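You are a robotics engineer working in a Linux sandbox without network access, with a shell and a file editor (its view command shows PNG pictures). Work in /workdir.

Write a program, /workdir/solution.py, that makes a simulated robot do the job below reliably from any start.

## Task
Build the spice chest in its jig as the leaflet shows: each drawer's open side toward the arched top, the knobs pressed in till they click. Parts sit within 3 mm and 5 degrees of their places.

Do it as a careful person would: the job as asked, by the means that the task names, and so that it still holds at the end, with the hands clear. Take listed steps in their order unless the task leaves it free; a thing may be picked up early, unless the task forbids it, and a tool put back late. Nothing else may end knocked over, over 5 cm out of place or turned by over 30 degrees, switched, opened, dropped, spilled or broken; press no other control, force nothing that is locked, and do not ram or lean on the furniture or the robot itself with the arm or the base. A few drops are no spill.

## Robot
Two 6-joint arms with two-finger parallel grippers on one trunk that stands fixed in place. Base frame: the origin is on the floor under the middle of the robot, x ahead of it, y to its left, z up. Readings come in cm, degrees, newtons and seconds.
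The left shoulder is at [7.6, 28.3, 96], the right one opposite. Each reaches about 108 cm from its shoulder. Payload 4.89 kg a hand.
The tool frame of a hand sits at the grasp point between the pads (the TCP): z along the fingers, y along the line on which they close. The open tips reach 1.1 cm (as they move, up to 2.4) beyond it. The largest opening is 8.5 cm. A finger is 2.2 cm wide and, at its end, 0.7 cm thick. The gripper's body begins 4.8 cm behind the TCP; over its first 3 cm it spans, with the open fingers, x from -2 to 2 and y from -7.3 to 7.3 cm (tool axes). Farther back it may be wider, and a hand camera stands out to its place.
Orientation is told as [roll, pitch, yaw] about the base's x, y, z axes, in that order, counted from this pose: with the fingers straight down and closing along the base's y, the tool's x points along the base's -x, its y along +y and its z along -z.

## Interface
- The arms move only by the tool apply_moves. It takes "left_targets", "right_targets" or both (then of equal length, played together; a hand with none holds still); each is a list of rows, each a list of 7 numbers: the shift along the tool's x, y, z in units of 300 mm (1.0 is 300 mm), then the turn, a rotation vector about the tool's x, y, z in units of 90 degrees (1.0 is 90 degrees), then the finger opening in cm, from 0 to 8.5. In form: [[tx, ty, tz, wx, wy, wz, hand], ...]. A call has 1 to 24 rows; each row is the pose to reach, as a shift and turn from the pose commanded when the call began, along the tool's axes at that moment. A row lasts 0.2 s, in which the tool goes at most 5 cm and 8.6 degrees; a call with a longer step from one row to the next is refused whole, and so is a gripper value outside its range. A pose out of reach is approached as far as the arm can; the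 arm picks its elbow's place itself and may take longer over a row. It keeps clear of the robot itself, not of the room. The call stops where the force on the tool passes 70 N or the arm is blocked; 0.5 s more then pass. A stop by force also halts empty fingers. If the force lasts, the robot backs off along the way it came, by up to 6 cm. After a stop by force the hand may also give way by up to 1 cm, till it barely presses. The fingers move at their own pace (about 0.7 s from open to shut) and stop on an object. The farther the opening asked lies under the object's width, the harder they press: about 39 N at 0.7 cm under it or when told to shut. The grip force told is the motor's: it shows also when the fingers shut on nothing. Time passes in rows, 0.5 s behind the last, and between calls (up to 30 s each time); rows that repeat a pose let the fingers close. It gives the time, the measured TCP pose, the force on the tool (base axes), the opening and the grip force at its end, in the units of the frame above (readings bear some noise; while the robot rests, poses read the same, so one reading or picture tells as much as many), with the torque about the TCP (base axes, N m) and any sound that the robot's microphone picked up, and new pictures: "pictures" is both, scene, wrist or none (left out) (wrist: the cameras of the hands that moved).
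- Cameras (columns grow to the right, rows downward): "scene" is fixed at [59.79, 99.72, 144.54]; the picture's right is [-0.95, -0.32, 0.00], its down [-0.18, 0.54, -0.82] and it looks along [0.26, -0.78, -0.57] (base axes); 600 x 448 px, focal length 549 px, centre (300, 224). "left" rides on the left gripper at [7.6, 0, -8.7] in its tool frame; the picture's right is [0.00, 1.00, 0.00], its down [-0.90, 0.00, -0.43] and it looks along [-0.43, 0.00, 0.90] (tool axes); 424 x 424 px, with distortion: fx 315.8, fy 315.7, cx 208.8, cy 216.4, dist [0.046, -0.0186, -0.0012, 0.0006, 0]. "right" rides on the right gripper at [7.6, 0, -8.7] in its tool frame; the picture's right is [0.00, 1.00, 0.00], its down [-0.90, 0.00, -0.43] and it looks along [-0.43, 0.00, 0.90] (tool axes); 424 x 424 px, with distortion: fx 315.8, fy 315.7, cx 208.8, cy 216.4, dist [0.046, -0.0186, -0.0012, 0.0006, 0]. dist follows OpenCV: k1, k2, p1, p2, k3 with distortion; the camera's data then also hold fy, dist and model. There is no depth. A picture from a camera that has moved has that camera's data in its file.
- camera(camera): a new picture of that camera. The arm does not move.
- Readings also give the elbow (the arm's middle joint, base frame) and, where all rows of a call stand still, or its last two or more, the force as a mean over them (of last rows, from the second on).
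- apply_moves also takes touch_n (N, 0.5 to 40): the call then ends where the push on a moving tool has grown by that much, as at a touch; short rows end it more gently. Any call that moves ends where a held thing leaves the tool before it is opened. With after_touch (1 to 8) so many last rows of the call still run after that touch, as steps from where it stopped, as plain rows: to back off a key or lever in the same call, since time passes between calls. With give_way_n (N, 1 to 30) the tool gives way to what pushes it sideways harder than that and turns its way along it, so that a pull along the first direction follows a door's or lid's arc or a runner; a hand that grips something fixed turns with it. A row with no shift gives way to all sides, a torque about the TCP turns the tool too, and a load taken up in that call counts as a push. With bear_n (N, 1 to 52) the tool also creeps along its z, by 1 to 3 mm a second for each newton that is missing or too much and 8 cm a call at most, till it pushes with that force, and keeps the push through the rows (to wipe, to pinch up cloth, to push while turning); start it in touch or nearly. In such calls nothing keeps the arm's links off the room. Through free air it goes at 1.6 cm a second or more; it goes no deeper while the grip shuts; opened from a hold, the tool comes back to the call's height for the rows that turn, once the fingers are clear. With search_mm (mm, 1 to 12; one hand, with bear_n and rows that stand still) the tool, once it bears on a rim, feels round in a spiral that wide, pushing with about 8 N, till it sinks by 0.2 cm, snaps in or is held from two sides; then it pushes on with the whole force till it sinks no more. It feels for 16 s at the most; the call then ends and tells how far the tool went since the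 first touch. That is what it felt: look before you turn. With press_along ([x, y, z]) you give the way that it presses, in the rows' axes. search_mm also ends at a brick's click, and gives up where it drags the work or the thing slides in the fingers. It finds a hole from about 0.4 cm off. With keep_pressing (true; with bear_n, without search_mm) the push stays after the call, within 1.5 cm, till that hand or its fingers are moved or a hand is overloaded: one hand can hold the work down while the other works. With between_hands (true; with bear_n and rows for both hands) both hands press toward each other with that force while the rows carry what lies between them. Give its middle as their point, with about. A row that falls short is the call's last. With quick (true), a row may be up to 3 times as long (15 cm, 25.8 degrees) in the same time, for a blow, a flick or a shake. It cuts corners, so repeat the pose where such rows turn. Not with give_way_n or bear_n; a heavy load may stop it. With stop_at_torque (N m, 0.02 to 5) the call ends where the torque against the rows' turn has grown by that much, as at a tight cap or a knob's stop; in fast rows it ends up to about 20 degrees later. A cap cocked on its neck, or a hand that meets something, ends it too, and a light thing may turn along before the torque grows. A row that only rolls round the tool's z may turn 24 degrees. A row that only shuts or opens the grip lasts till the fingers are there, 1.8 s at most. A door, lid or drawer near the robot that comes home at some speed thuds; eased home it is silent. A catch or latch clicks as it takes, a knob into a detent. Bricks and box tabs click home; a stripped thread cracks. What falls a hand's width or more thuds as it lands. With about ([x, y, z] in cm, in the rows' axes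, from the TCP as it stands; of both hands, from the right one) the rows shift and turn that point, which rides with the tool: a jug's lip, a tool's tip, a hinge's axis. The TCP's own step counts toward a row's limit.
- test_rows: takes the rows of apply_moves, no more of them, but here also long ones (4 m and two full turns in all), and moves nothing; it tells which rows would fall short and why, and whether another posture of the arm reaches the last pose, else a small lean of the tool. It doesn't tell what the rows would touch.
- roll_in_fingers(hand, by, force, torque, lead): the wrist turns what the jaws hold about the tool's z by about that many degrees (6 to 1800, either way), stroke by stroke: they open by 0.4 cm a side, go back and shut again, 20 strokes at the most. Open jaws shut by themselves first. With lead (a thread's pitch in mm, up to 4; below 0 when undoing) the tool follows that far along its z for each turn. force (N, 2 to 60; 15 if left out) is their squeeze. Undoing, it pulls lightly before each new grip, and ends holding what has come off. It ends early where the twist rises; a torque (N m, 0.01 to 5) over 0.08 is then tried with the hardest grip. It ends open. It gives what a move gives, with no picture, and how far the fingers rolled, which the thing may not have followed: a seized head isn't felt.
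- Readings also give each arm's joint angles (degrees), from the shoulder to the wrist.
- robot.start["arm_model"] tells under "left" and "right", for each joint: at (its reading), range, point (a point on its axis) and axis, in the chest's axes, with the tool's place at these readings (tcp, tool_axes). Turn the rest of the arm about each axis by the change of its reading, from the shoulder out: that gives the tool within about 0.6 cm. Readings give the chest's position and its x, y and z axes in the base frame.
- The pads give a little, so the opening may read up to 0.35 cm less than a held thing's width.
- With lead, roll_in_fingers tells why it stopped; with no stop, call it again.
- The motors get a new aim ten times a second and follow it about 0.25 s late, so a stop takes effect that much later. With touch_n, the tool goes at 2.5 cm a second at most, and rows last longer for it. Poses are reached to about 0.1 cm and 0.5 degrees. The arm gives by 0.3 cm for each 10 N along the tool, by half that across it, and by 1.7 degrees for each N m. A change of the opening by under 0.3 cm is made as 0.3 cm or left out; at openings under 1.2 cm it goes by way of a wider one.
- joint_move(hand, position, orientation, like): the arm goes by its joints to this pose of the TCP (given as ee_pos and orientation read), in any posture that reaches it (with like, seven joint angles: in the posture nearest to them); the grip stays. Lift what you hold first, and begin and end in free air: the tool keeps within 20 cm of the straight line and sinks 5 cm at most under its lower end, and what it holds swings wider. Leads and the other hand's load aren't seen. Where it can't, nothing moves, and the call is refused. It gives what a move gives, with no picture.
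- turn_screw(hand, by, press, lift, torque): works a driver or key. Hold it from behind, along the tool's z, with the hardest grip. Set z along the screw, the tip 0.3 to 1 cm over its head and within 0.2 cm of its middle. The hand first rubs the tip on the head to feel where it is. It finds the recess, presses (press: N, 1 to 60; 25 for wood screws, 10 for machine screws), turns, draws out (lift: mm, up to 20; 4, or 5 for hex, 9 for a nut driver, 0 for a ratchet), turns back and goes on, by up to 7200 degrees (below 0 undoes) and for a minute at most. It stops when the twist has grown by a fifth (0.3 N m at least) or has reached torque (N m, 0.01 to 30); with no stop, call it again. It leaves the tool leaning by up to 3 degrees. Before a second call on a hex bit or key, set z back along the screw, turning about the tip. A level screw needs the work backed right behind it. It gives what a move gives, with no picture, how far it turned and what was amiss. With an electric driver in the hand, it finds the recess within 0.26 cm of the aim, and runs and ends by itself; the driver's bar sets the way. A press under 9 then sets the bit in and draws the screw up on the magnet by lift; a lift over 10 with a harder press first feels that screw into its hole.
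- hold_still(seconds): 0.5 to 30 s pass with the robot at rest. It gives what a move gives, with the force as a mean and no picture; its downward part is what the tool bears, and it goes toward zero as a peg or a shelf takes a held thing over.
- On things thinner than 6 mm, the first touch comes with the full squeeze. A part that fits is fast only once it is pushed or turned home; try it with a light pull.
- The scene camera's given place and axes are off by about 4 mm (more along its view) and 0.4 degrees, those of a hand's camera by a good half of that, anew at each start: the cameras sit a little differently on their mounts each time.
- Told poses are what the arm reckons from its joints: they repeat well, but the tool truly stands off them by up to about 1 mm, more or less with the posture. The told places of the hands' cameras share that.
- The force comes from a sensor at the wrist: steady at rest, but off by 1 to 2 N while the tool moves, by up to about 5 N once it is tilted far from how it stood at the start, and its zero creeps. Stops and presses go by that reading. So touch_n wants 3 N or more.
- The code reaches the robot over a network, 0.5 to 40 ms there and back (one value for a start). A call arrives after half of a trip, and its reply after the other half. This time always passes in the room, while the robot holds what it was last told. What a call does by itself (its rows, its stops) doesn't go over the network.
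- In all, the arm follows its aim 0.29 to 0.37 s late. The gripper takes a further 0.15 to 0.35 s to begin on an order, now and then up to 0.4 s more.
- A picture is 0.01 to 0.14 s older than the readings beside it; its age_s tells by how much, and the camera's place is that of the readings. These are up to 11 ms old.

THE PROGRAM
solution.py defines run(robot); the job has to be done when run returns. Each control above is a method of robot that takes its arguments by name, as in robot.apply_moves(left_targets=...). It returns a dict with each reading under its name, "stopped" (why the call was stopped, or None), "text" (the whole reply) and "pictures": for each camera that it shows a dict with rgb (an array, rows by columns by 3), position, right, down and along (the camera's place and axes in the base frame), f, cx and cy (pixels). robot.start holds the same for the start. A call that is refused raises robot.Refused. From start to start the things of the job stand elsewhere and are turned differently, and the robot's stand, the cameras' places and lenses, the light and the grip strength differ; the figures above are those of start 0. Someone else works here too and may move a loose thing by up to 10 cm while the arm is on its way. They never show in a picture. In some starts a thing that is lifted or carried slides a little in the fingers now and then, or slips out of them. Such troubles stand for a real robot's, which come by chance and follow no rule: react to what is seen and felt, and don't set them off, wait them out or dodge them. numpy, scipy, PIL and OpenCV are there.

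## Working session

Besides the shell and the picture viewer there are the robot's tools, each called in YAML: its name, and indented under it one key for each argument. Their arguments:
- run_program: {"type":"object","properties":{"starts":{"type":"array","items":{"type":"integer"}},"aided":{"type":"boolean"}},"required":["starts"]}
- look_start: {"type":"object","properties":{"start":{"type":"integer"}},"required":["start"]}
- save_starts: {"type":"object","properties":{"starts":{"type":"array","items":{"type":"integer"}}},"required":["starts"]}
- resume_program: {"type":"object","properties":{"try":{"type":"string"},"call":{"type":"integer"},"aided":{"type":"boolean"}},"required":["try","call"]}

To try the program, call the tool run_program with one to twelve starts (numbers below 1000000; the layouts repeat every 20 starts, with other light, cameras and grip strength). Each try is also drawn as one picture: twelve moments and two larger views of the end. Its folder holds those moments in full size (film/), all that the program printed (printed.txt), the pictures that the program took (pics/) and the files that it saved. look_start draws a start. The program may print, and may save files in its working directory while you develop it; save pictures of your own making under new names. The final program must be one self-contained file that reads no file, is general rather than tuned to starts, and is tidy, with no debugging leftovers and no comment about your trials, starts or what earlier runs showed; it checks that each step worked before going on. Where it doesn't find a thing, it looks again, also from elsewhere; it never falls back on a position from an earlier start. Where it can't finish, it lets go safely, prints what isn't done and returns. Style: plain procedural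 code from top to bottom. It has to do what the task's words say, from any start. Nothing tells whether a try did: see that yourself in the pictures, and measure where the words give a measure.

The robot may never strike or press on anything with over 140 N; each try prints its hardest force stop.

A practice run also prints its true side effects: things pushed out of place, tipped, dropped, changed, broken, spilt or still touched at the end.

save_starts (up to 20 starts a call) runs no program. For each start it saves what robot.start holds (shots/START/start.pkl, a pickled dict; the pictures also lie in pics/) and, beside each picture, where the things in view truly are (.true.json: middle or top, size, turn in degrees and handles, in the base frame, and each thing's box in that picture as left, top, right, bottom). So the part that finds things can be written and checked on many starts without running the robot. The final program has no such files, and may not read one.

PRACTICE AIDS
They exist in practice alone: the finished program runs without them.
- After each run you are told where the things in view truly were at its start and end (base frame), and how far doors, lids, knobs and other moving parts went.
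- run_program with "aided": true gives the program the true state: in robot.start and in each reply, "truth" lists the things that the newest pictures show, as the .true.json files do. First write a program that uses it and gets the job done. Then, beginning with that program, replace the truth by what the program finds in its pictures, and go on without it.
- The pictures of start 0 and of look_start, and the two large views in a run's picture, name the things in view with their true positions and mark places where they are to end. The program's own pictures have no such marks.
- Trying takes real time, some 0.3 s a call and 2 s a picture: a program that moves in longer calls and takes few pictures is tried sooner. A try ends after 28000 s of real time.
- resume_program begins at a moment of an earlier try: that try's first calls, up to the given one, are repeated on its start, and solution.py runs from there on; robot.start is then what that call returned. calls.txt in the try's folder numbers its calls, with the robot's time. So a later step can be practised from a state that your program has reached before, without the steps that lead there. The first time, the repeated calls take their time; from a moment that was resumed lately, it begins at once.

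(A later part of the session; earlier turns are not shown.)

```bash
cd /workdir/dev; cat p5_plan.py p6_survey.py
```

```text
# ---------------------------------------------------------------- keeping clear

def hand_balls(width):
    """Balls (x, y, z, radius) that wrap the gripper, in its own axes."""
    tip, pad = tip_reach(width), width / 2
    finger = [(x, pad + 0.35, tip - 0.35, 0.35) for x in (-0.7, 0, 0.7)] + [(x, pad + 0.35, tip, 0) for x in (-1.1, 1.1)]
    finger += [(x, pad + 0.65, tip - back, 0.65) for x in (-0.5, 0.5) for back in (1.2, 2.0, 2.8, 3.6)]
    finger += [(x, pad + 1.6, tip - 5.2, 1.5) for x in (-0.6, 0.6)]
    finger += [(0, (pad + 2.3) * (1 - part) + 6.0 * part, (tip - 5.2) * (1 - part) - 8.0 * part, 1.7) for part in (0.3, 0.65, 1)]
    balls = finger + [(x, -y, z, r) for x, y, z, r in finger] + [(0, y, -7.0, 2.4) for y in (-2.5, 0, 2.5)]
    balls += [(x, y, -11.4, 2.0) for x, y, _ in circle(0, 0, 0, 2.3, 6)]
    balls += [(8.2, 0, -10.0, 2.4), (5.5, 0, -11.5, 1.3), (-4.4, 0, -9.6, 2.3), (-4.4, 0, -11.5, 2.3)]
    return np.array(balls + [(0, 0, z, 4.6) for z in (-14.5, -18.0, -21.0, -24.2, -27.0)])


def arm_balls(hand, tool, width, least_bend=0.0):
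    joints = joints_of(hand, tool, least_bend)
    if joints is None:
        return None
    knee, end, first, wrist = arm_points(hand, joints)[1]
    links = [knee + (end - knee) * part for part in np.linspace(0, 1, 9)]
    links += [end + (first - end) * part for part in (-0.15, 0.35, 0.7)]
    links += [first + (wrist - first) * part for part in (-0.3, 0.1, 0.5)]
    balls = hand_balls(width)
    return np.vstack([np.c_[carry(tool, balls[:, :3]), balls[:, 3]], np.c_[links, np.full(len(links), 5.2)]])


def hull_of(thing, margin=0.0):
    return thing["pose"] @ thing["hull"][0], thing["hull"][1] + margin


def obstacles(hand, skip=(), booked=()):
    """What this arm has to keep clear of: boxes, and the other arm as it stands and in the booked poses."""
    skip = [*skip, S["held"][hand]]
    boxes = [b for name, b in S["fixtures"].items() if not any(name == s for s in skip if isinstance(s, str))]
    boxes += [hull_of(thing, 0.0 if thing["kind"] in BOARDS or "place" in thing else 0.2)
              for thing in S["things"] if not any(thing is s for s in skip)]
    other = [arm_balls(OTHER[hand], pose, S["grip"][OTHER[hand]]) for pose in (S["command"][OTHER[hand]], *booked)]
    other = np.vstack([balls for balls in other if balls is not None] + [[0, 0, -100, 0]])
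    return np.array([inverse(pose) for pose, _ in boxes]), np.array([half for _, half in boxes]), other


def box_gaps(points, backs, halves):
    """The distance of each point from the nearest box, negative inside it."""
    over = np.abs(points @ backs[:, :3, :3].transpose(0, 2, 1) + backs[:, None, :3, 3]) - halves[:, None]
    return (np.linalg.norm(np.maximum(over, 0), axis=2) + np.minimum(over.max(2), 0)).min(0)


def clearance(hand, tool, width, room, load=None, least_bend=0.0, ignore_other=False):
    """The arm's least distance from anything in this pose; far below zero where it is out of reach."""
    balls = arm_balls(hand, tool, width, least_bend)
    if balls is None:
        return -99.0
    if load is not None:
        balls = np.vstack([balls, np.c_[carry(tool, load), np.full(len(load), 0.8)]])
    backs, halves, other = room
    least = (box_gaps(balls[:, :3], backs, halves) - balls[:, 3]).min()
    if not ignore_other:
        gaps = np.linalg.norm(balls[:, None, :3] - other[:, :3], axis=2) - balls[:, 3:] - other[:, 3]
        least = min(least, gaps.min() - 2.5)
    return least


def load_points(hand):
    """Points over what the hand holds, in the tool's axes, also as it would hang after sliding a little."""
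    part = S["held"][hand]
    if part is None:
        return None
    middle, half = part["hull"]
    grid = itertools.product(*[np.linspace(-h, h, max(2, int(h * 1.2) + 1)) for h in half])
    grid = np.array(list(grid))
    return carry(inverse(part["grasp"]) @ middle, np.vstack([grid, grid - 2.0 * part["pose"][2, :3]]))


def drawn_back(hand, pose, height):
    """The pose raised by that much, and brought in toward the shoulder as far as the reach demands."""
    inward = unit((S["shoulder"][hand] - pose[:3, 3]) * (1, 1, 0))
    for back in np.arange(0, 12.0, 0.2):
        raised = shift(*(inward * back + height * Z)) @ pose
        if joints_of(hand, raised, 10.0) is not None:
            return raised
    return pose


def way_to(hand, goal):
    start, room, load, width = S["command"][hand], obstacles(hand), load_points(hand), S["grip"][hand]
    need = min(0.5, *(clearance(hand, pose, width, room, load) - 0.05 for pose in (start, goal)))
    if clearance(hand, goal, width, room, load) < -0.3:
        return None
    top = max(start[2, 3], goal[2, 3])
    routes = [[]]
    for height in (0, 3, 7, 12, 18, 25):
        ups = [drawn_back(hand, pose, top + height - pose[2, 3]) for pose in (start, goal)]
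        routes += [ups[:1], ups[1:], ups]
    routes += [[drawn_back(hand, start, height), rest_pose(hand, 62.0, 35.0), drawn_back(hand, goal, height)] for height in (6, 14)]
    for route in routes:
        stops = [start] + [pose for pose in route if min(apart(pose, start)[0], apart(pose, goal)[0]) > 0.5] + [goal]
        legs = [sweep(hand, a, b) for a, b in zip(stops, stops[1:])]
        if all(leg is not None for leg in legs):
            poses = sum(legs, [])
            if all(clearance(hand, pose, width, room, load) >= need for pose in poses):
                return poses
    return None


def rest_pose(hand, x=52.0, y=50.0):
    return shift(x, -INWARD[hand] * y, 104.0) @ DOWN


def travel(hand, goal):
    """Brings the hand to the pose through free air; the other arm gives way if it has to."""
    way = way_to(hand, goal)
    if way is None and S["held"][OTHER[hand]] is None:
        retreat = way_to(OTHER[hand], rest_pose(OTHER[hand]))
        if retreat is not None:
            settle(OTHER[hand], retreat)
            way = way_to(hand, goal)
    if way is None:
        raise Trouble(f"the {hand} arm has no free way")
    stopped = settle(hand, way)
    if stopped or apart(tool_pose(hand), goal)[0] > 1.0:
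        raise Trouble(f"the {hand} arm stopped on its way: {stopped}")


# ---------------------------------------------------------------- looking

LENS = shift(7.55, 0.0, -8.73) @ turn(Y, -25.47) @ turn(Z, 90.0)


def look(name):
    picture = S["robot"].camera(camera=name)["pictures"][name]
    view = make_view(name, picture)
    for hand in OTHER:
        view["blockers"] += hand_boxes(tool_pose(hand), opening(hand))
    keep(view, picture)  #DBG
    return view


def eye_pose(target, distance, yaw, tilt, roll=0.0):
    """The tool pose whose camera looks at the target, leaning from straight down by tilt toward yaw."""
    stance = turn(Z, yaw) @ turn(X, roll) @ turn(Y, 25.47 - tilt) @ DOWN
    camera = stance @ LENS
    return shift(*(np.asarray(target) - camera[:3, 2] * distance - camera[:3, 3])) @ stance


def look_from(hand, tools, target, booked=(), screens=()):
    """A picture of the target from the first of these tool poses that the arm can take, or None."""
    room = obstacles(hand, booked=booked)
    for tool in tools:
        if (clearance(hand, tool, 8.5, room, None, 20.0, not booked) > 1.0
                and not hidden((tool @ LENS)[:3, 3], np.array([target]), list(screens), 0.1)[0]):
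            try:
                if S["grip"][hand] < 8.5:
                    set_grip(hand, 8.5)
                travel(hand, tool)
            except Trouble:
                continue
            return look(hand)
    return None


def look_at(hand, target, distance, yaws, tilts, rolls=(0,), booked=(), screens=()):
    choices = itertools.product((0, 4, 9), rolls, tilts, yaws)
    return look_from(hand, (eye_pose(target, distance + more, yaw, tilt, roll) for more, roll, tilt, yaw in choices), target, booked, screens)


def look_closely(target, wish, earlier, screens, distances=(20, 27, 36)):
    """A close picture from a new direction; wish gives the cost of each direction from the target to the camera."""
    hand = min(OTHER, key=lambda hand: np.linalg.norm(target - S["shoulder"][hand]))
    options = []
    for turned, tilt, roll, distance in itertools.product(range(-90, 91, 15), range(10, 61, 10), (0, -20, 20, -35, 35), distances):
        tool = eye_pose(target, distance, bearing(hand, target) + turned, tilt, roll)
        sight = -(tool @ LENS)[:3, 2]
        alike = sum(max(0.0, -sight @ view["told"][:3, 2] - 0.8) for view in earlier)
        change = 0.3 * S["mishaps"] * S["dice"].random()
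        options.append((wish(sight) + 5 * alike + change + abs(turned) / 400 + abs(roll) / 150 + distance / 25, tool))
    return look_from(hand, [tool for _, tool in sorted(options, key=lambda option: option[0])], target, screens=screens)


def bearing(hand, point):
    """The direction from the shoulder to a point."""
    way = np.asarray(point)[:2] - S["shoulder"][hand][:2]
    return np.degrees(np.arctan2(way[1], way[0]))


# ---------------------------------------------------------------- finding the jig, the rack and the leaflet

BENCH = 74.0
MAP_STEP, MAP_X, MAP_Y = 0.25, (54.0, 122.0), (-72.0, 76.0)


def map_points(height):
    xs, ys = np.arange(*MAP_X, MAP_STEP), np.arange(*MAP_Y, MAP_STEP)
    return np.stack([*np.meshgrid(xs, ys, indexing="ij"), np.zeros((len(xs), len(ys))) + height], -1)


def visible(view, points, screens=()):
    pixels = project(view, points)
    camera = camera_pose(view)
    inside = np.all((pixels > 2) & (pixels < np.array(view["rgb"].shape[1::-1]) - 3), -1)
    inside &= (points - camera[:3, 3]) @ camera[:3, 2] > 2.0
    inside[inside] = ~hidden(camera[:3, 3], points[inside], [*view["blockers"], *screens], 0.15)
    return inside, pixels


def tints(view):
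    """The picture's colours as multiples of the bench top's colour, which is the commonest one on the bench."""
    if "tints" not in view:
        rgb = cv2.GaussianBlur(view["rgb"], (0, 0), 0.7) + 4.0
        coarse = cv2.blur(rgb, (4, 4))[::4, ::4].reshape(-1, 3)
        rows, columns = np.mgrid[0:rgb.shape[0]:4, 0:rgb.shape[1]:4]
        spots = on_level(view, np.c_[columns.ravel(), rows.ravel()], BENCH)
        coarse = coarse[(spots[:, 0] > 60) & (spots[:, 0] < 104) & (coarse[:, 1] > 75) & (coarse[:, 0] < 1.25 * coarse[:, 1])]
        hues = np.log(coarse[:, ::2] / coarse[:, 1:2])
        for hue in hues[::40]:
            alike = np.linalg.norm(hues - hue, axis=1) < 0.03
            if alike.sum() > S["bench"][view["name"]][0]:
                S["bench"][view["name"]] = alike.sum(), np.median(coarse[alike], 0)
        view["tints"] = rgb / S["bench"][view["name"]][1]
    return view["tints"]


def shows(view, kind):
    """Where the picture has the colour of this kind of thing."""
    red, green, blue = np.moveaxis(tints(view), 2, 0)
    if kind == "drawer":
        light = red > min(1.27, 235 / S["bench"][view["name"]][1][0])
        return (light | (red > 1.12 * blue)) & (red < 1.23 * green) & (green < 1.3 * blue)
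    if kind == "knob":
        return (green < 0.64) & (red > 1.23 * green) & (red < 1.56 * green)
    if kind == "block":
        return (green > 0.6) & (green > 1.18 * blue) & (red < 1.45 * green)
    return (red > 1.55 * green) & (red > 0.6)


def level_map(views, kind, height, screens=()):
    """1 where all pictures that see a spot of a level plane show the kind's colour there, else -1; 0 where unseen."""
    points = map_points(height)
    level = np.full(points.shape[:2], 2.0, np.float32)
    for view in views:
        seen, pixels = visible(view, points, screens)
        level[seen] = np.minimum(level[seen], 2 * sample(shows(view, kind).astype(np.float32), pixels[seen]) - 1)
    return level * (level < 2)


def best_match(level, pattern, reach, yaws):
    """The place and turn at which a pattern (a function of x and y) agrees best with a level map."""
    steps = np.arange(-reach, reach + 0.01, MAP_STEP)
    grid = np.stack(np.meshgrid(steps, steps, indexing="ij"), -1)
    best = (-1.0, None)
    for yaw in yaws:
        local = grid @ turn(Z, yaw)[:2, :2]
        kernel = pattern(local[..., 0], local[..., 1]).astype(np.float32)
        _, score, _, (j, i) = cv2.minMaxLoc(cv2.filter2D(level, -1, kernel / np.abs(kernel).sum(), borderType=cv2.BORDER_CONSTANT))
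        if score > best[0]:
            best = score, shift(MAP_X[0] + i * MAP_STEP, MAP_Y[0] + j * MAP_STEP) @ turn(Z, yaw)
    return best


def back_pattern(x, y):
    inside = ((np.abs(x) < 7.9) & (np.abs(y) < 12.95)) | (((x - 7.9) / 4.2) ** 2 + (y / 8.0) ** 2 < 1)
    return np.where(inside, 1.0, -2.0 * ((np.abs(x - 1) < 11.5) & (np.abs(y) < 15.0)))


def rack_pattern(x, y):
    pattern = np.zeros_like(x)
    for slot, kind in enumerate(RACK_ORDER):
        off, beyond = np.abs(x - (slot - 3) * RACK_PITCH), np.abs(y) - BOARDS[kind][0]
        pattern += np.where((off < 0.5) & (beyond < 0), 1.0, -0.4 * ((off < RACK_PITCH / 2) & (beyond < 3)))
    return pattern


def match_rack(views, jig):
    level = level_map(views, "side", BENCH + RACK_FLOOR + 7.4)
    level[np.linalg.norm(map_points(0)[..., :2] - jig[:2, 3], axis=2) < 14] = 0
    score, rack = best_match(level, rack_pattern, 20.0, range(-180, 180, 2))
    return score, lifted(rack, BENCH)


def find_jig_and_rack():
    """Looks over the bench from above till both show."""
    views = []
    for y, yaw in ((8, -15), (38, 0), (-12, -30), (55, 10), (22, 30)):
        view = look_at("left", (85.0, y, 78.0), 46.0, (yaw,), (25, 35, 45))
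        views += [view] if view else []
        if len(views) < 2:
            continue
        jig_score, jig = best_match(level_map(views, "back", BENCH + BACK_TOP), back_pattern, 19.0, range(-180, 180, 4))
        rack_score, rack = match_rack(views, jig)
        dbg("survey", jig_score, jig[:2, 3], heading(jig), rack_score, rack[:2, 3], heading(rack))  #DBG
        if jig_score > 0.6 and rack_score > 0.35:
            return views, lifted(jig, BENCH + BACK_TOP), rack
    raise Trouble("the jig and the rack were not found")


def find_leaflet(views, jig):
    """The leaflet leans back behind the jig; it stands where its outline best parts white from darker."""
    lean = shift(z=1.3) @ turn(Y, -60.0)
    edges = rim(carry(lean, oblong(0, 29.6, -20.8, 20.8, 0)), lean[:3, 2], BRIGHT, BRIGHT, 1.0)
    inward = np.cross(edges[::2, 6:9], edges[::2, 3:6])
    ring = np.stack([edges[::2, :3] + 0.9 * inward, edges[::2, :3] - 0.9 * inward])
    poses = np.array([lifted(jig, -BACK_TOP) @ shift(x, y) @ turn(Z, yaw) for x in np.arange(12, 29, 1.2)
                      for y in np.arange(-20, 20.1, 1.5) for yaw in range(-15, 16, 3)])
    points = np.einsum("nij,spj->nspi", poses[:, :3, :3], ring) + poses[:, None, None, :3, 3]
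    scores = np.zeros(len(poses))
    for view in views:
        tint = tints(view)
        white = np.clip((tint.min(2) - 1.0) * 8, 0, 1) * (tint[..., 0] < 1.3 * tint[..., 2])
        seen, pixels = visible(view, points)
        shade = sample(white.astype(np.float32), pixels)
        scores += (seen.all(1) * (1.3 * shade[:, 0] - shade[:, 1] - 0.3)).sum(1)
    sheet = {"kind": "leaflet", "pose": poses[np.argmax(scores)], "edges": edges, "boxes": [], "spread": spread(1.5, 1.5, 0.3, 0.1, 0.5, 3.0)}
    fit(views, [sheet], (8, 6, 4, 3, 2), loose=1.0)
    dbg("leaflet", (inverse(jig) @ sheet["pose"])[:3, 3], heading(sheet["pose"]), scores.max(), sheet["score"])  #DBG
    if sheet["score"] < 0.5:
        return False
    S["fixtures"]["leaflet"] = box((-1.6, -21.5, -9.0), (30.2, 21.5, 0.3), sheet["pose"] @ lean)
    S["fixtures"]["stand"] = box((-0.5, -21.5, 0), (24.0, 21.5, 1.5), sheet["pose"])
    return True


def calibrate(hand, back, views):
    """Learns how a hand's camera truly sits, from the back board seen with the wrist turned several ways."""
    middle = back["pose"][:3, 3]
    toward = bearing(hand, middle)
    for turned, distance in ((-85, 28), (-30, 24), (25, 30), (85, 28)):
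        view = look_at(hand, middle, distance, (toward + turned,), (25, 35, 45, 55), (0, 20 * np.sign(-turned), 35 * np.sign(-turned)))
        views += [view] if view else []
    fit(views, [back], (12, 10, 8, 6, 5, 4, 3, 2, 2, 1.5), mounts=tuple(sorted({view["name"] for view in views})))
    dbg("calibrate", hand, len(views), back["pose"][:3, 3], rotvec(back["pose"]), back["score"], S["mount"][hand][:3, 3], rotvec(S["mount"][hand]))  #DBG
    return back["score"] > 0.8


def stand_boards(views, rack):
    """Fits the boards to the rack's pictures, each with its slots toward the side that fits better."""
    boards = [board(kind, rack @ shift((slot - 3) * RACK_PITCH, 0, RACK_FLOOR + BOARDS[kind][2]) @ turn(Z, 90))
              for slot, kind in enumerate(RACK_ORDER)]
    base = {"pose": rack, "boxes": [RACK]}
    for yaws, far, grain in (((-3, -1.5, 0, 1.5, 3), 1.2, 0.18), ((-0.7, 0, 0.7), 0.27, 0.09)):
        for part in boards:
            poses = [part["pose"] @ turn(Z, yaw + flip) for yaw in yaws for flip in (0, 180)]
            search(views, part, [base] + [other for other in boards if other is not part], poses, (0.75 * far * rack[:3, 0], far * rack[:3, 1]), grain)
    fit(views, boards, (3, 2, 1.5), [base])
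    dbg("boards", np.array([b["score"] for b in boards]))  #DBG
    return boards


def survey():
    S["fixtures"].update(bench=box((59.5, -130, 0), (200, 130, BENCH)), unseen=box((59.5, -130, 0), (200, 130, BENCH + 11)),
                         leaflet=box((0, -130, -60), (32, 130, 0), shift(96, 0, BENCH) @ turn(Y, -60)))
    views, jig, rack = find_jig_and_rack()
    back = back_board(jig)
    back["spread"] = spread(1.0, 1.0, 0.001, 0.02, 0.02, 3.0)
    fit(views, [back], (8, 6, 4, 3), loose=3.0)
    S["fixtures"]["unseen"] = box((59.5, -130, 0), (200, 130, BENCH + 9))
    fronts = []
    for y in (0, 12, -12):
        front = look_at("left", carry(back["pose"], (24, y, 8)), 52.0, (0, -20), (48,))
        fronts += [front] if front else []
        if find_leaflet(views + fronts, back["pose"]):
            break
    for view in views:
        view["nudge"] = np.eye(4)
    for hand in ("left", "right"):
        if not calibrate(hand, back, views) and not calibrate(hand, back, views):
            raise Trouble("the cameras do not agree on the back board")
    travel("right", rest_pose("right"))
    back["spread"] = spread(0.01, 0.01, 0.01, 0.01, 0.01, 0.03)
    S["back"] = back
    S["fixtures"].update({name: box(low, high, back["pose"]) for name, (low, high) in JIG.items()})
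    views = views[:2]
    for turns, distance in (((-90, 0), 30.0), ((-75, 20), 34.0), ((-100, -30), 38.0)):
        axis = heading(rack) if abs(heading(rack)) < 90 else wrap(heading(rack) + 180)
        close = [look_at("left", carry(rack, (0, 0, 8)), distance, (axis + turned,), (25, 35), (0, -np.sign(turned) * 15)) for turned in turns]
        close = [view for view in close if view]
        views += close
        rack = match_rack(views, jig)[1]
        boards = stand_boards(close, rack)
        if min(part["score"] for part in boards) > 0.6:
            break
    else:
        raise Trouble("the boards in the rack were not made out")
    S["things"] += boards
    rack[:2, 3] = boards[3]["pose"][:2, 3]
    S["fixtures"]["rack"] = rack @ RACK[0], RACK[1]
```

```bash
cd /workdir/dev; cat p6b_loose.py p7_holds.py
```

```text
# ---------------------------------------------------------------- finding loose parts

KIT = {"block": 1, "drawer": 6, "knob": 6}


def make(kind, pose, *against):
    return board(kind, pose, *against) if kind in BOARDS else {"drawer": drawer, "knob": knob, "block": block}[kind](pose, *against)


def rests(kind):
    """The ways in which a part lies on level ground, in groups of one height, the usual one first."""
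    if kind == "knob":
        return [(1.2, [shift(z=1.0) @ turn(Y, 90), shift(z=1.07) @ turn(Y, 74), shift(z=2.5), shift(z=0.7) @ turn(Y, 180)])]
    if kind == "block":
        return [(BLOCK[2], [shift(z=BLOCK[2])])]
    if kind == "drawer":
        x, y, z = DRAWER[0], DRAWER[1], DRAWER[2] / 2
        groups = ((z, [np.eye(4), turn(X, 180)]), (y, [turn(X, 90), turn(X, -90)]), (x, [turn(Y, 90), turn(Y, -90)]))
        return [(2 * half, [shift(z=half) @ way @ shift(z=z) for way in ways]) for half, ways in groups]
    _, half, height = BOARDS[kind]
    return [(2 * half, [shift(z=half) @ turn(X, way) @ shift(z=height / 2) for way in (90, -90)])]


def loose(kind=None):
    return [thing for thing in S["things"] if "place" not in thing and kind in (None, thing["kind"])]


def ground(points, things):
    """The height of whatever lies under these points: the bench, a level fixture or one of the things."""
    heights = np.full(points.shape[:-1], BENCH)
    for pose, half in [*(b for name, b in S["fixtures"].items() if name != "unseen"), *map(hull_of, things)]:
        if pose[2, 2] > 0.999:
            over = np.all(np.abs(carry(inverse(pose), points)[..., :2]) < half[:2], -1)
            heights[over] = np.maximum(heights[over], pose[2, 3] + half[2])
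    return heights


def around(thing):
    """All else that may screen the thing from a camera."""
    fixtures = {"pose": np.eye(4), "boxes": [b for name, b in S["fixtures"].items() if name in ("leaflet", "rack")]}
    return [fixtures, S["back"]] + [other if other["kind"] in BOARDS else dict(other, boxes=[other["hull"]])
                                    for other in S["things"] if other is not thing]


def spun(thing, degrees):
    """The thing's pose turned about the upright through its middle, or through a knob's head."""
    pivot = shift(*(thing["pose"] if thing["kind"] == "knob" else hull_of(thing)[0])[:3, 3])
    return pivot @ turn(Z, degrees) @ inverse(pivot) @ thing["pose"]


def refit(views, thing, far=0.6, turns=(-8, -4, 0, 4, 8), least=40):
    """Fits a loose thing to the pictures near where it is thought to lie. Returns whether it is there."""
    others, before = around(thing), thing["pose"]
    search(views, thing, others, [spun(thing, degrees) for degrees in turns], (far * X, far * Y), 0.15)
    height, tilt = (0.05, 0.3) if len(views) < 2 else (0.15, 1.0)
    tilt = 8.0 if thing["kind"] == "knob" else tilt
    thing["spread"] = spread(0.5, 0.5, height, tilt, tilt, 6.0, inverse(thing["pose"]))
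    fit(views, [thing], (3, 2, 1.5), others, loose=0.1 * len(views))
    if thing["score"] > 0.57 and thing["seen"] > least:
        return True
    thing["pose"] = before
    return False


def opens(views, thing, normal, inner, outer, limit):
    """Votes on whether a face has an opening, in which its inner points look darker than its outer ones."""
    votes, points = 0, carry(thing["pose"], [inner, outer])
    for view in views:
        seen, pixels = visible(view, points, boxes_of(around(thing)))
        if seen.all(0).sum() > 3 and unit(camera_pose(view)[:3, 3] - points[0].mean(0)) @ thing["pose"][:3, :3] @ normal > 0.27:
            inside, outside = sample(view["rgb"], pixels[:, seen.all(0)])[..., 2] + 1.0
            votes += 1 if np.median(inside / outside) < limit else -1
    return votes


def orient(views, thing):
    """Turns a drawer's pose so that its hole and its open side are where they show, and notes the axis still in doubt."""
    _, y, height = DRAWER
    votes = sum(end * opens(views, thing, end * Z, circle(0, 0, z, 0.1), circle(0, 0, z, 0.9), 0.75) for end, z in ((1, 0), (-1, -height)))
    if votes < 0:
        thing["pose"] = thing["pose"] @ shift(z=-height) @ turn(Y, 180)
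    if votes == 0 and thing.get("doubt", 2) == 2:
        thing["doubt"] = 2
        return
    strips = {side: [[(x, side * y, z) for x in np.linspace(-2.4, 2.4, 9)] for z in (-1.7, -0.7)] for side in (1, -1)}
    votes = sum(side * opens(views, thing, side * Y, *strips[side], 0.83) for side in strips)
    thing["pose"] = thing["pose"] @ turn(Z, 180 * (votes < 0))
    thing["doubt"] = None if votes or thing.get("doubt", 2) is None else 1


def overlap(thing, other):
    """Whether the two would stand in one another."""
    a, b = ((body["pose"] if body["kind"] == "knob" else hull_of(body)[0])[:3, 3] for body in (thing, other))
    return any(np.all(np.abs(carry(inverse(middle), point)) < half + 0.3) for point, (middle, half) in ((a, hull_of(other)), (b, hull_of(thing))))


def find_loose(views, kind):
    """Adds the things of this kind that show in the pictures and are not known yet."""
    radius, far, grain, yaws = {"knob": (0.8, 0.8, 0.2, range(0, 360, 15)), "drawer": (2.2, 2.4, 0.4, range(0, 180, 10))}.get(
        kind, (3.2, 4.0, 0.5, range(0, 180, 4)))
    points = map_points(0.0)
    floor = ground(points, [thing for thing in S["things"] if "place" in thing or thing["kind"] == "block"])
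    screens = [S["fixtures"]["leaflet"]] + [hull_of(thing) for thing in S["things"] if thing["kind"] != kind]
    steps = np.arange(-4.5, 4.6, MAP_STEP)
    away = np.hypot(*np.meshgrid(steps, steps))
    disc, ring = (part / part.sum() for part in (away < radius + 0.1, (away > 3.0) & (away < 4.5)))
    for height, ways in rests(kind):
        cuts = [level_map(views, kind, floor + part * height, screens) > 0 for part in ((1.0,) if kind == "knob" else (1.0, 0.6, 0.2))]
        level = np.mean(cuts, 0, np.float32) * cuts[0] * (points[..., 0] > 60)
        level = cv2.GaussianBlur(cv2.filter2D(level, -1, disc - ring * (kind == "knob")), (0, 0), 0.8 * radius)
        for _ in range(16):
            for known in S["things"]:
                middle, half = hull_of(known)
                if known["kind"] == kind or kind == "drawer":
                    over = np.abs(carry(inverse(middle), points + middle[2, 3] * Z)) - half
                    level[np.all(over < 0.6 * radius, -1)] = -1
            i, j = np.unravel_index(np.argmax(level), level.shape)
            if level[i, j] < 0.45 or not missing(kind):
                break
            level[np.linalg.norm(points - points[i, j], axis=2) < 1.4 * radius] = -1
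            spot = shift(*points[i, j, :2], floor[i, j])
            seeing = [view for view in views if visible(view, lifted(spot, height)[None, :3, 3])[0][0]]
            thing = make(kind, spot)
            others = around(thing)
            poses = [spot @ turn(Z, yaw) @ way for way in ways[:None if kind == "knob" else 1] for yaw in yaws[:1 if kind == "knob" and abs(way[2, 2]) > 0.9 else None]]
            search(seeing, thing, others, poses, (far * X, far * Y), grain)
            if kind != "knob":
                search(seeing, thing, others, [spun(thing, yaw) for yaw in (-4, -2, 0, 2, 4)], (0.3 * X, 0.3 * Y), 0.15)
            if kind == "drawer":
                orient(seeing, thing)
            found = refit(seeing, thing, 0.15, (0,), 40 if kind == "knob" else 100)
            dbg("find", kind, found, thing["score"], thing["seen"], len(seeing), thing["pose"][:3, 3], heading(thing["pose"]), thing["pose"][2, 2])  #DBG
            if found and not any(overlap(thing, known) for known in S["things"]):
                S["things"].append(thing)


def update(views):
    """Brings what is known of the loose things up to date with these pictures."""
    for thing in loose():
        if thing["kind"] in KIT:
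            seeing = [view for view in views if visible(view, hull_of(thing)[0][None, :3, 3], boxes_of(around(thing)))[0][0]]
            if seeing and not refit(seeing, thing) and thing["seen"] > 60:
                dbg("gone", thing["kind"], thing["pose"][:3, 3], thing["score"], thing["seen"])  #DBG
                forget(thing)
    for kind in KIT:
        if missing(kind):
            find_loose(views, kind)
    for thing in loose("drawer"):
        orient(views, thing)


def missing(kind):
    return KIT[kind] - sum(thing["kind"] == kind for thing in S["things"])


def forget(thing):
    S["things"] = [other for other in S["things"] if other is not thing]


def lose(part):
    forget(part)
    S["lost"].append(part)


def look_over(kinds):
    """Looks over the bench from one place after another, till all things of these kinds are found."""
    views = []
    for hand, x, y, yaw in (("right", -10, -8, 30), ("right", 10, -20, 30), ("right", 12, -42, -10), ("right", -8, -42, -10),
                            ("left", -12, 8, -30), ("right", 20, -30, 0), ("left", -4, -25, -50), ("right", 0, -30, 60),
                            ("right", 4, -40, -50), ("left", 8, 5, -20), ("left", 0, 35, 0), ("right", 0, 0, 45)):
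        view = look_at(hand, carry(S["back"]["pose"], (x, y, 0)), 42.0, (yaw,), (30, 40, 50) if len(views) < 4 else (15, 28, 40, 50))
        views += [view] if view else []
        if len(views) >= 4:
            update(views[-4:])
            if not any(missing(kind) for kind in kinds):
                break


def find_again(views, part):
    """Finds the part afresh in the pictures; what was known of it stays only if it fits better. None if it doesn't show."""
    forget(part)
    known, middle = list(S["things"]), hull_of(part)[0][:3, 3]
    update(views)
    fresh = [thing for thing in loose(part["kind"]) if not any(thing is old for old in known)]
    if refit(views, part) and all(part["score"] > thing["score"] + 0.05 for thing in S["things"] if overlap(part, thing) and thing["kind"] == part["kind"]):
        for thing in fresh:
            if overlap(part, thing):
                forget(thing)
        S["things"].append(part)
        if part["kind"] == "drawer":
            orient(views, part)
        return part
    return min(fresh, key=lambda thing: np.linalg.norm(hull_of(thing)[0][:3, 3] - middle), default=None)


def inspect(part):
    """Takes close pictures of the part till they settle how it lies, and returns it as found."""
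    middle, kind = hull_of(part)[0][:3, 3], part["kind"]
    views, found = [], None
    for _ in range(4):
        axis = part["pose"][:3, 2 if kind == "knob" or found and part["doubt"] == 2 else 1]
        if kind == "knob":
            wish = (lambda sight: 2 * abs(sight[2] - 0.65) + abs(sight @ axis)) if views else (lambda sight: 2 * (1 - sight[2]))
        else:
            wish = lambda sight: 3 * max(0.0, 0.6 - abs(sight @ axis)) + 2 * abs(sight[2] - 0.75)
        view = look_closely(middle, wish, views, [hull_of(thing) for thing in S["things"] if thing is not part])
        if view is None:
            break
        views.append(view)
        found = find_again(views, part)
        if found:
            part = found
            if np.linalg.norm(hull_of(part)[0][:3, 3] - middle) > 4.0:
                middle, views = hull_of(part)[0][:3, 3], []
            elif len(views) > 1 if kind == "knob" else part["doubt"] is None:
                break
        elif len(views) > 1:
            break
    if not found:
        lose(part)
        raise Trouble(f"the {kind} was not made out where it lay")
    return part
# ---------------------------------------------------------------- choosing holds

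DROP = 3.1


def holds(kind):
    """Ways to hold a drawer or a knob: how awkward it is, the tool's pose in the part's axes, the part's width."""
    ways = []
    for tilt, flip in itertools.product(np.arange(-180, 180, 7.5), (0, 180)):
        stance = turn(Y, tilt) @ turn(Z, flip) @ DOWN
        if kind == "drawer":
            middle = shift(z=-1.5 if abs(tilt) < 90 else 1.5 - DRAWER[2])
            ways += [(bother, middle @ turn(Z, yaw) @ stance @ shift(z=0.9 - tip_reach(width)), width)
                     for bother, yaw, width in ((0.0, 90, 2 * DRAWER[0]), (0.8, 0, 2 * DRAWER[1]))]
        elif tilt >= 0:
            spots = [(0.0, 0, 0.85), (0.3, 0.48, 0.62), (0.3, -0.48, 0.62)] + [(2.0, x, 0.25) for x in (0.55, -0.55) if tilt > 120]
            ways += [(bother, stance @ shift(x, 0, z - tip_reach(2.0)), 2.0) for bother, x, z in spots]
    return ways


def same_poses(kind, pose):
    """A knob looks the same however it is turned about its peg: the turns at which fingers can close on it level."""
    if kind != "knob":
        return [pose]
    if abs(pose[2, 2]) > 0.85:
        return [pose @ turn(Z, spin) for spin in range(0, 360, 15)]
    return [pose @ turn(Z, np.degrees(np.arctan2(pose[2, 1], pose[2, 0])))]


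def strain(hand, tool):
    """How awkward a tool pose is for the arm."""
    joints = joints_of(hand, tool, 15.0) if tool[2, 2] < -0.45 else None
    if joints is None:
        return np.inf
    return (np.degrees(np.arccos(min(1, -tool[2, 2]))) / 40) ** 2 + 3 * np.exp((10 - joints[2]) / 12) + (joints[4] / 55) ** 4 + (joints[5] / 150) ** 4


def open_width(width):
    return min(8.4, width + 1.4)


def rough_holds(part):
    """Holds askew to the part as it lies, which will do to move it to a better spot."""
    ways, standard = [], holds(part["kind"])
    lying = same_poses(part["kind"], part["pose"])[0]
    for skew in (*range(-75, 0, 15), *range(15, 91, 15)):
        askew = inverse(lying) @ spun(dict(part, pose=lying), skew)
        for bother, grasp, width in standard:
            if (lying @ askew @ grasp)[2, 2] < -0.45:
                points = carry(inverse(askew @ grasp), part["edges"][:, :3])
                between = points[(np.abs(points[:, 0]) < 1.4) & (points[:, 2] < 3.0), 1]
                if np.ptp(between) < 7.8:
                    middle = shift(y=(between.max() + between.min()) / 2)
                    ways.append((bother + 2 * abs(np.sin(np.radians(2 * skew))), askew @ grasp @ middle, np.ptp(between)))
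    return ways


def usable(part, pose, rise=0.0, among=None, ways=None):
    """The holds that an arm can take on the part in this pose, and that much higher, as {(hand, number): (cost, pose)}."""
    poses, found = same_poses(part["kind"], pose)[:1 if ways else None], {}
    ways = ways or holds(part["kind"])
    rooms = {hand: obstacles(hand, [part]) for hand in OTHER}
    for hand, number in itertools.product(OTHER, range(len(ways))) if among is None else among:
        bother, grasp, width = ways[number]
        costs = [strain(hand, pose @ grasp) for pose in poses]
        for best in np.argsort(costs)[:8]:
            tool = poses[best] @ grasp
            if costs[best] < np.inf and joints_of(hand, lifted(tool, rise), 12.0) is not None and all(
                    clearance(hand, shift(*z * upward(tool)) @ tool, w, rooms[hand], ignore_other=True) > 0.05
                    for z, w in ((0, open_width(width)), (0, width), (3, open_width(width)))):
                found[hand, number] = costs[best] + bother / 2 + 0.3 * S["mishaps"] * S["dice"].random(), poses[best]
                break
    return found


def seat_holds(part, place, among=None):
    """The holds with which the part can be set into its place and let go there."""
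    low, rise = (DROP, CHEST_HEIGHT - DROP + 1.0) if part["kind"] == "drawer" else (0.3, 2.0)
    return {key: (cost, lifted(pose, -low)) for key, (cost, pose) in usable(part, lifted(seat_of(part, place), low), rise, among).items()}


def best_of(first, second):
    """The cost and the key of the cheapest hold that is in both collections."""
    return min([(first[key][0] + second[key][0], key) for key in first if key in second], default=(np.inf, None))


def pairing(parts, places):
    """Shares the places out so that few parts need a second hold. Returns (cost, part, place), the easiest first."""
    picks = [usable(part, part["pose"]) for part in parts]
    seats = [seat_holds(parts[0], place, set().union(*picks)) for place in places]
    costs = np.array([[min(best_of(pick, seat)[0], 20.0) if pick else 50.0 for seat in seats] for pick in picks])
    dbg("pairing", costs.round(0).tolist())  #DBG
    return sorted([(costs[i, j], parts[i], places[j]) for i, j in zip(*linear_sum_assignment(costs))], key=lambda entry: entry[0])


def free_spots(part):
    """Places on the bench with room all round, the nearest to the jig's front corner first."""
    spots = carry(S["back"]["pose"], [(x, y, -BACK_TOP) for x in np.arange(-18, 16, 3.0) for y in np.arange(-51, 40, 3.0)])
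    backs, halves, _ = obstacles("left", [part, "bench"])
    spots = spots[box_gaps(spots + 0.5 * Z, backs, halves) > np.linalg.norm(part["hull"][1][:2]) + 3.5]
    chosen = []
    for spot in spots[np.argsort(np.linalg.norm(spots - carry(S["back"]["pose"], (-8, -20, 0)), axis=1))]:
        if all(np.linalg.norm(spot - other) > 7 for other in chosen):
            chosen.append(spot)
    return chosen[:16]


def resting_place(part, picks, seats):
    """Where to put the part down with one of the picks, so that one of the seat's holds can take it from there."""
    if not picks:
        return None, None
    ways = holds(part["kind"])
    picks, seats = ({key: among[key] for key in sorted(among, key=lambda key: among[key][0])[:24]} for among in (picks, seats))
    for rest in [way for _, group in rests(part["kind"]) for way in group if way[2, 2] > -0.5 and (part["kind"] != "knob" or way[2, 2] < 0.5)]:
        options = []
        for order, spot in enumerate(free_spots(part)):
            for yaw in range(0, 360, 15):
                pose = same_poses(part["kind"], shift(*spot) @ turn(Z, yaw) @ rest)[0]
                costs = [min([among[hand, n][0] + strain(hand, pose @ ways[n][1]) for hand, n in among], default=0.0) for among in (picks, seats)]
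                options.append((sum(costs) + 0.05 * order, pose))
        for cost, pose in sorted(options, key=lambda option: option[0])[:60]:
            if cost < np.inf:
                key = best_of(picks, usable(part, lifted(pose, 0.05), 4.0, picks))[1]
                if key and (not seats or usable(part, pose, 4.0, seats)):
                    return key, pose
    return resting_place(part, picks, {}) if seats else (None, None)
```

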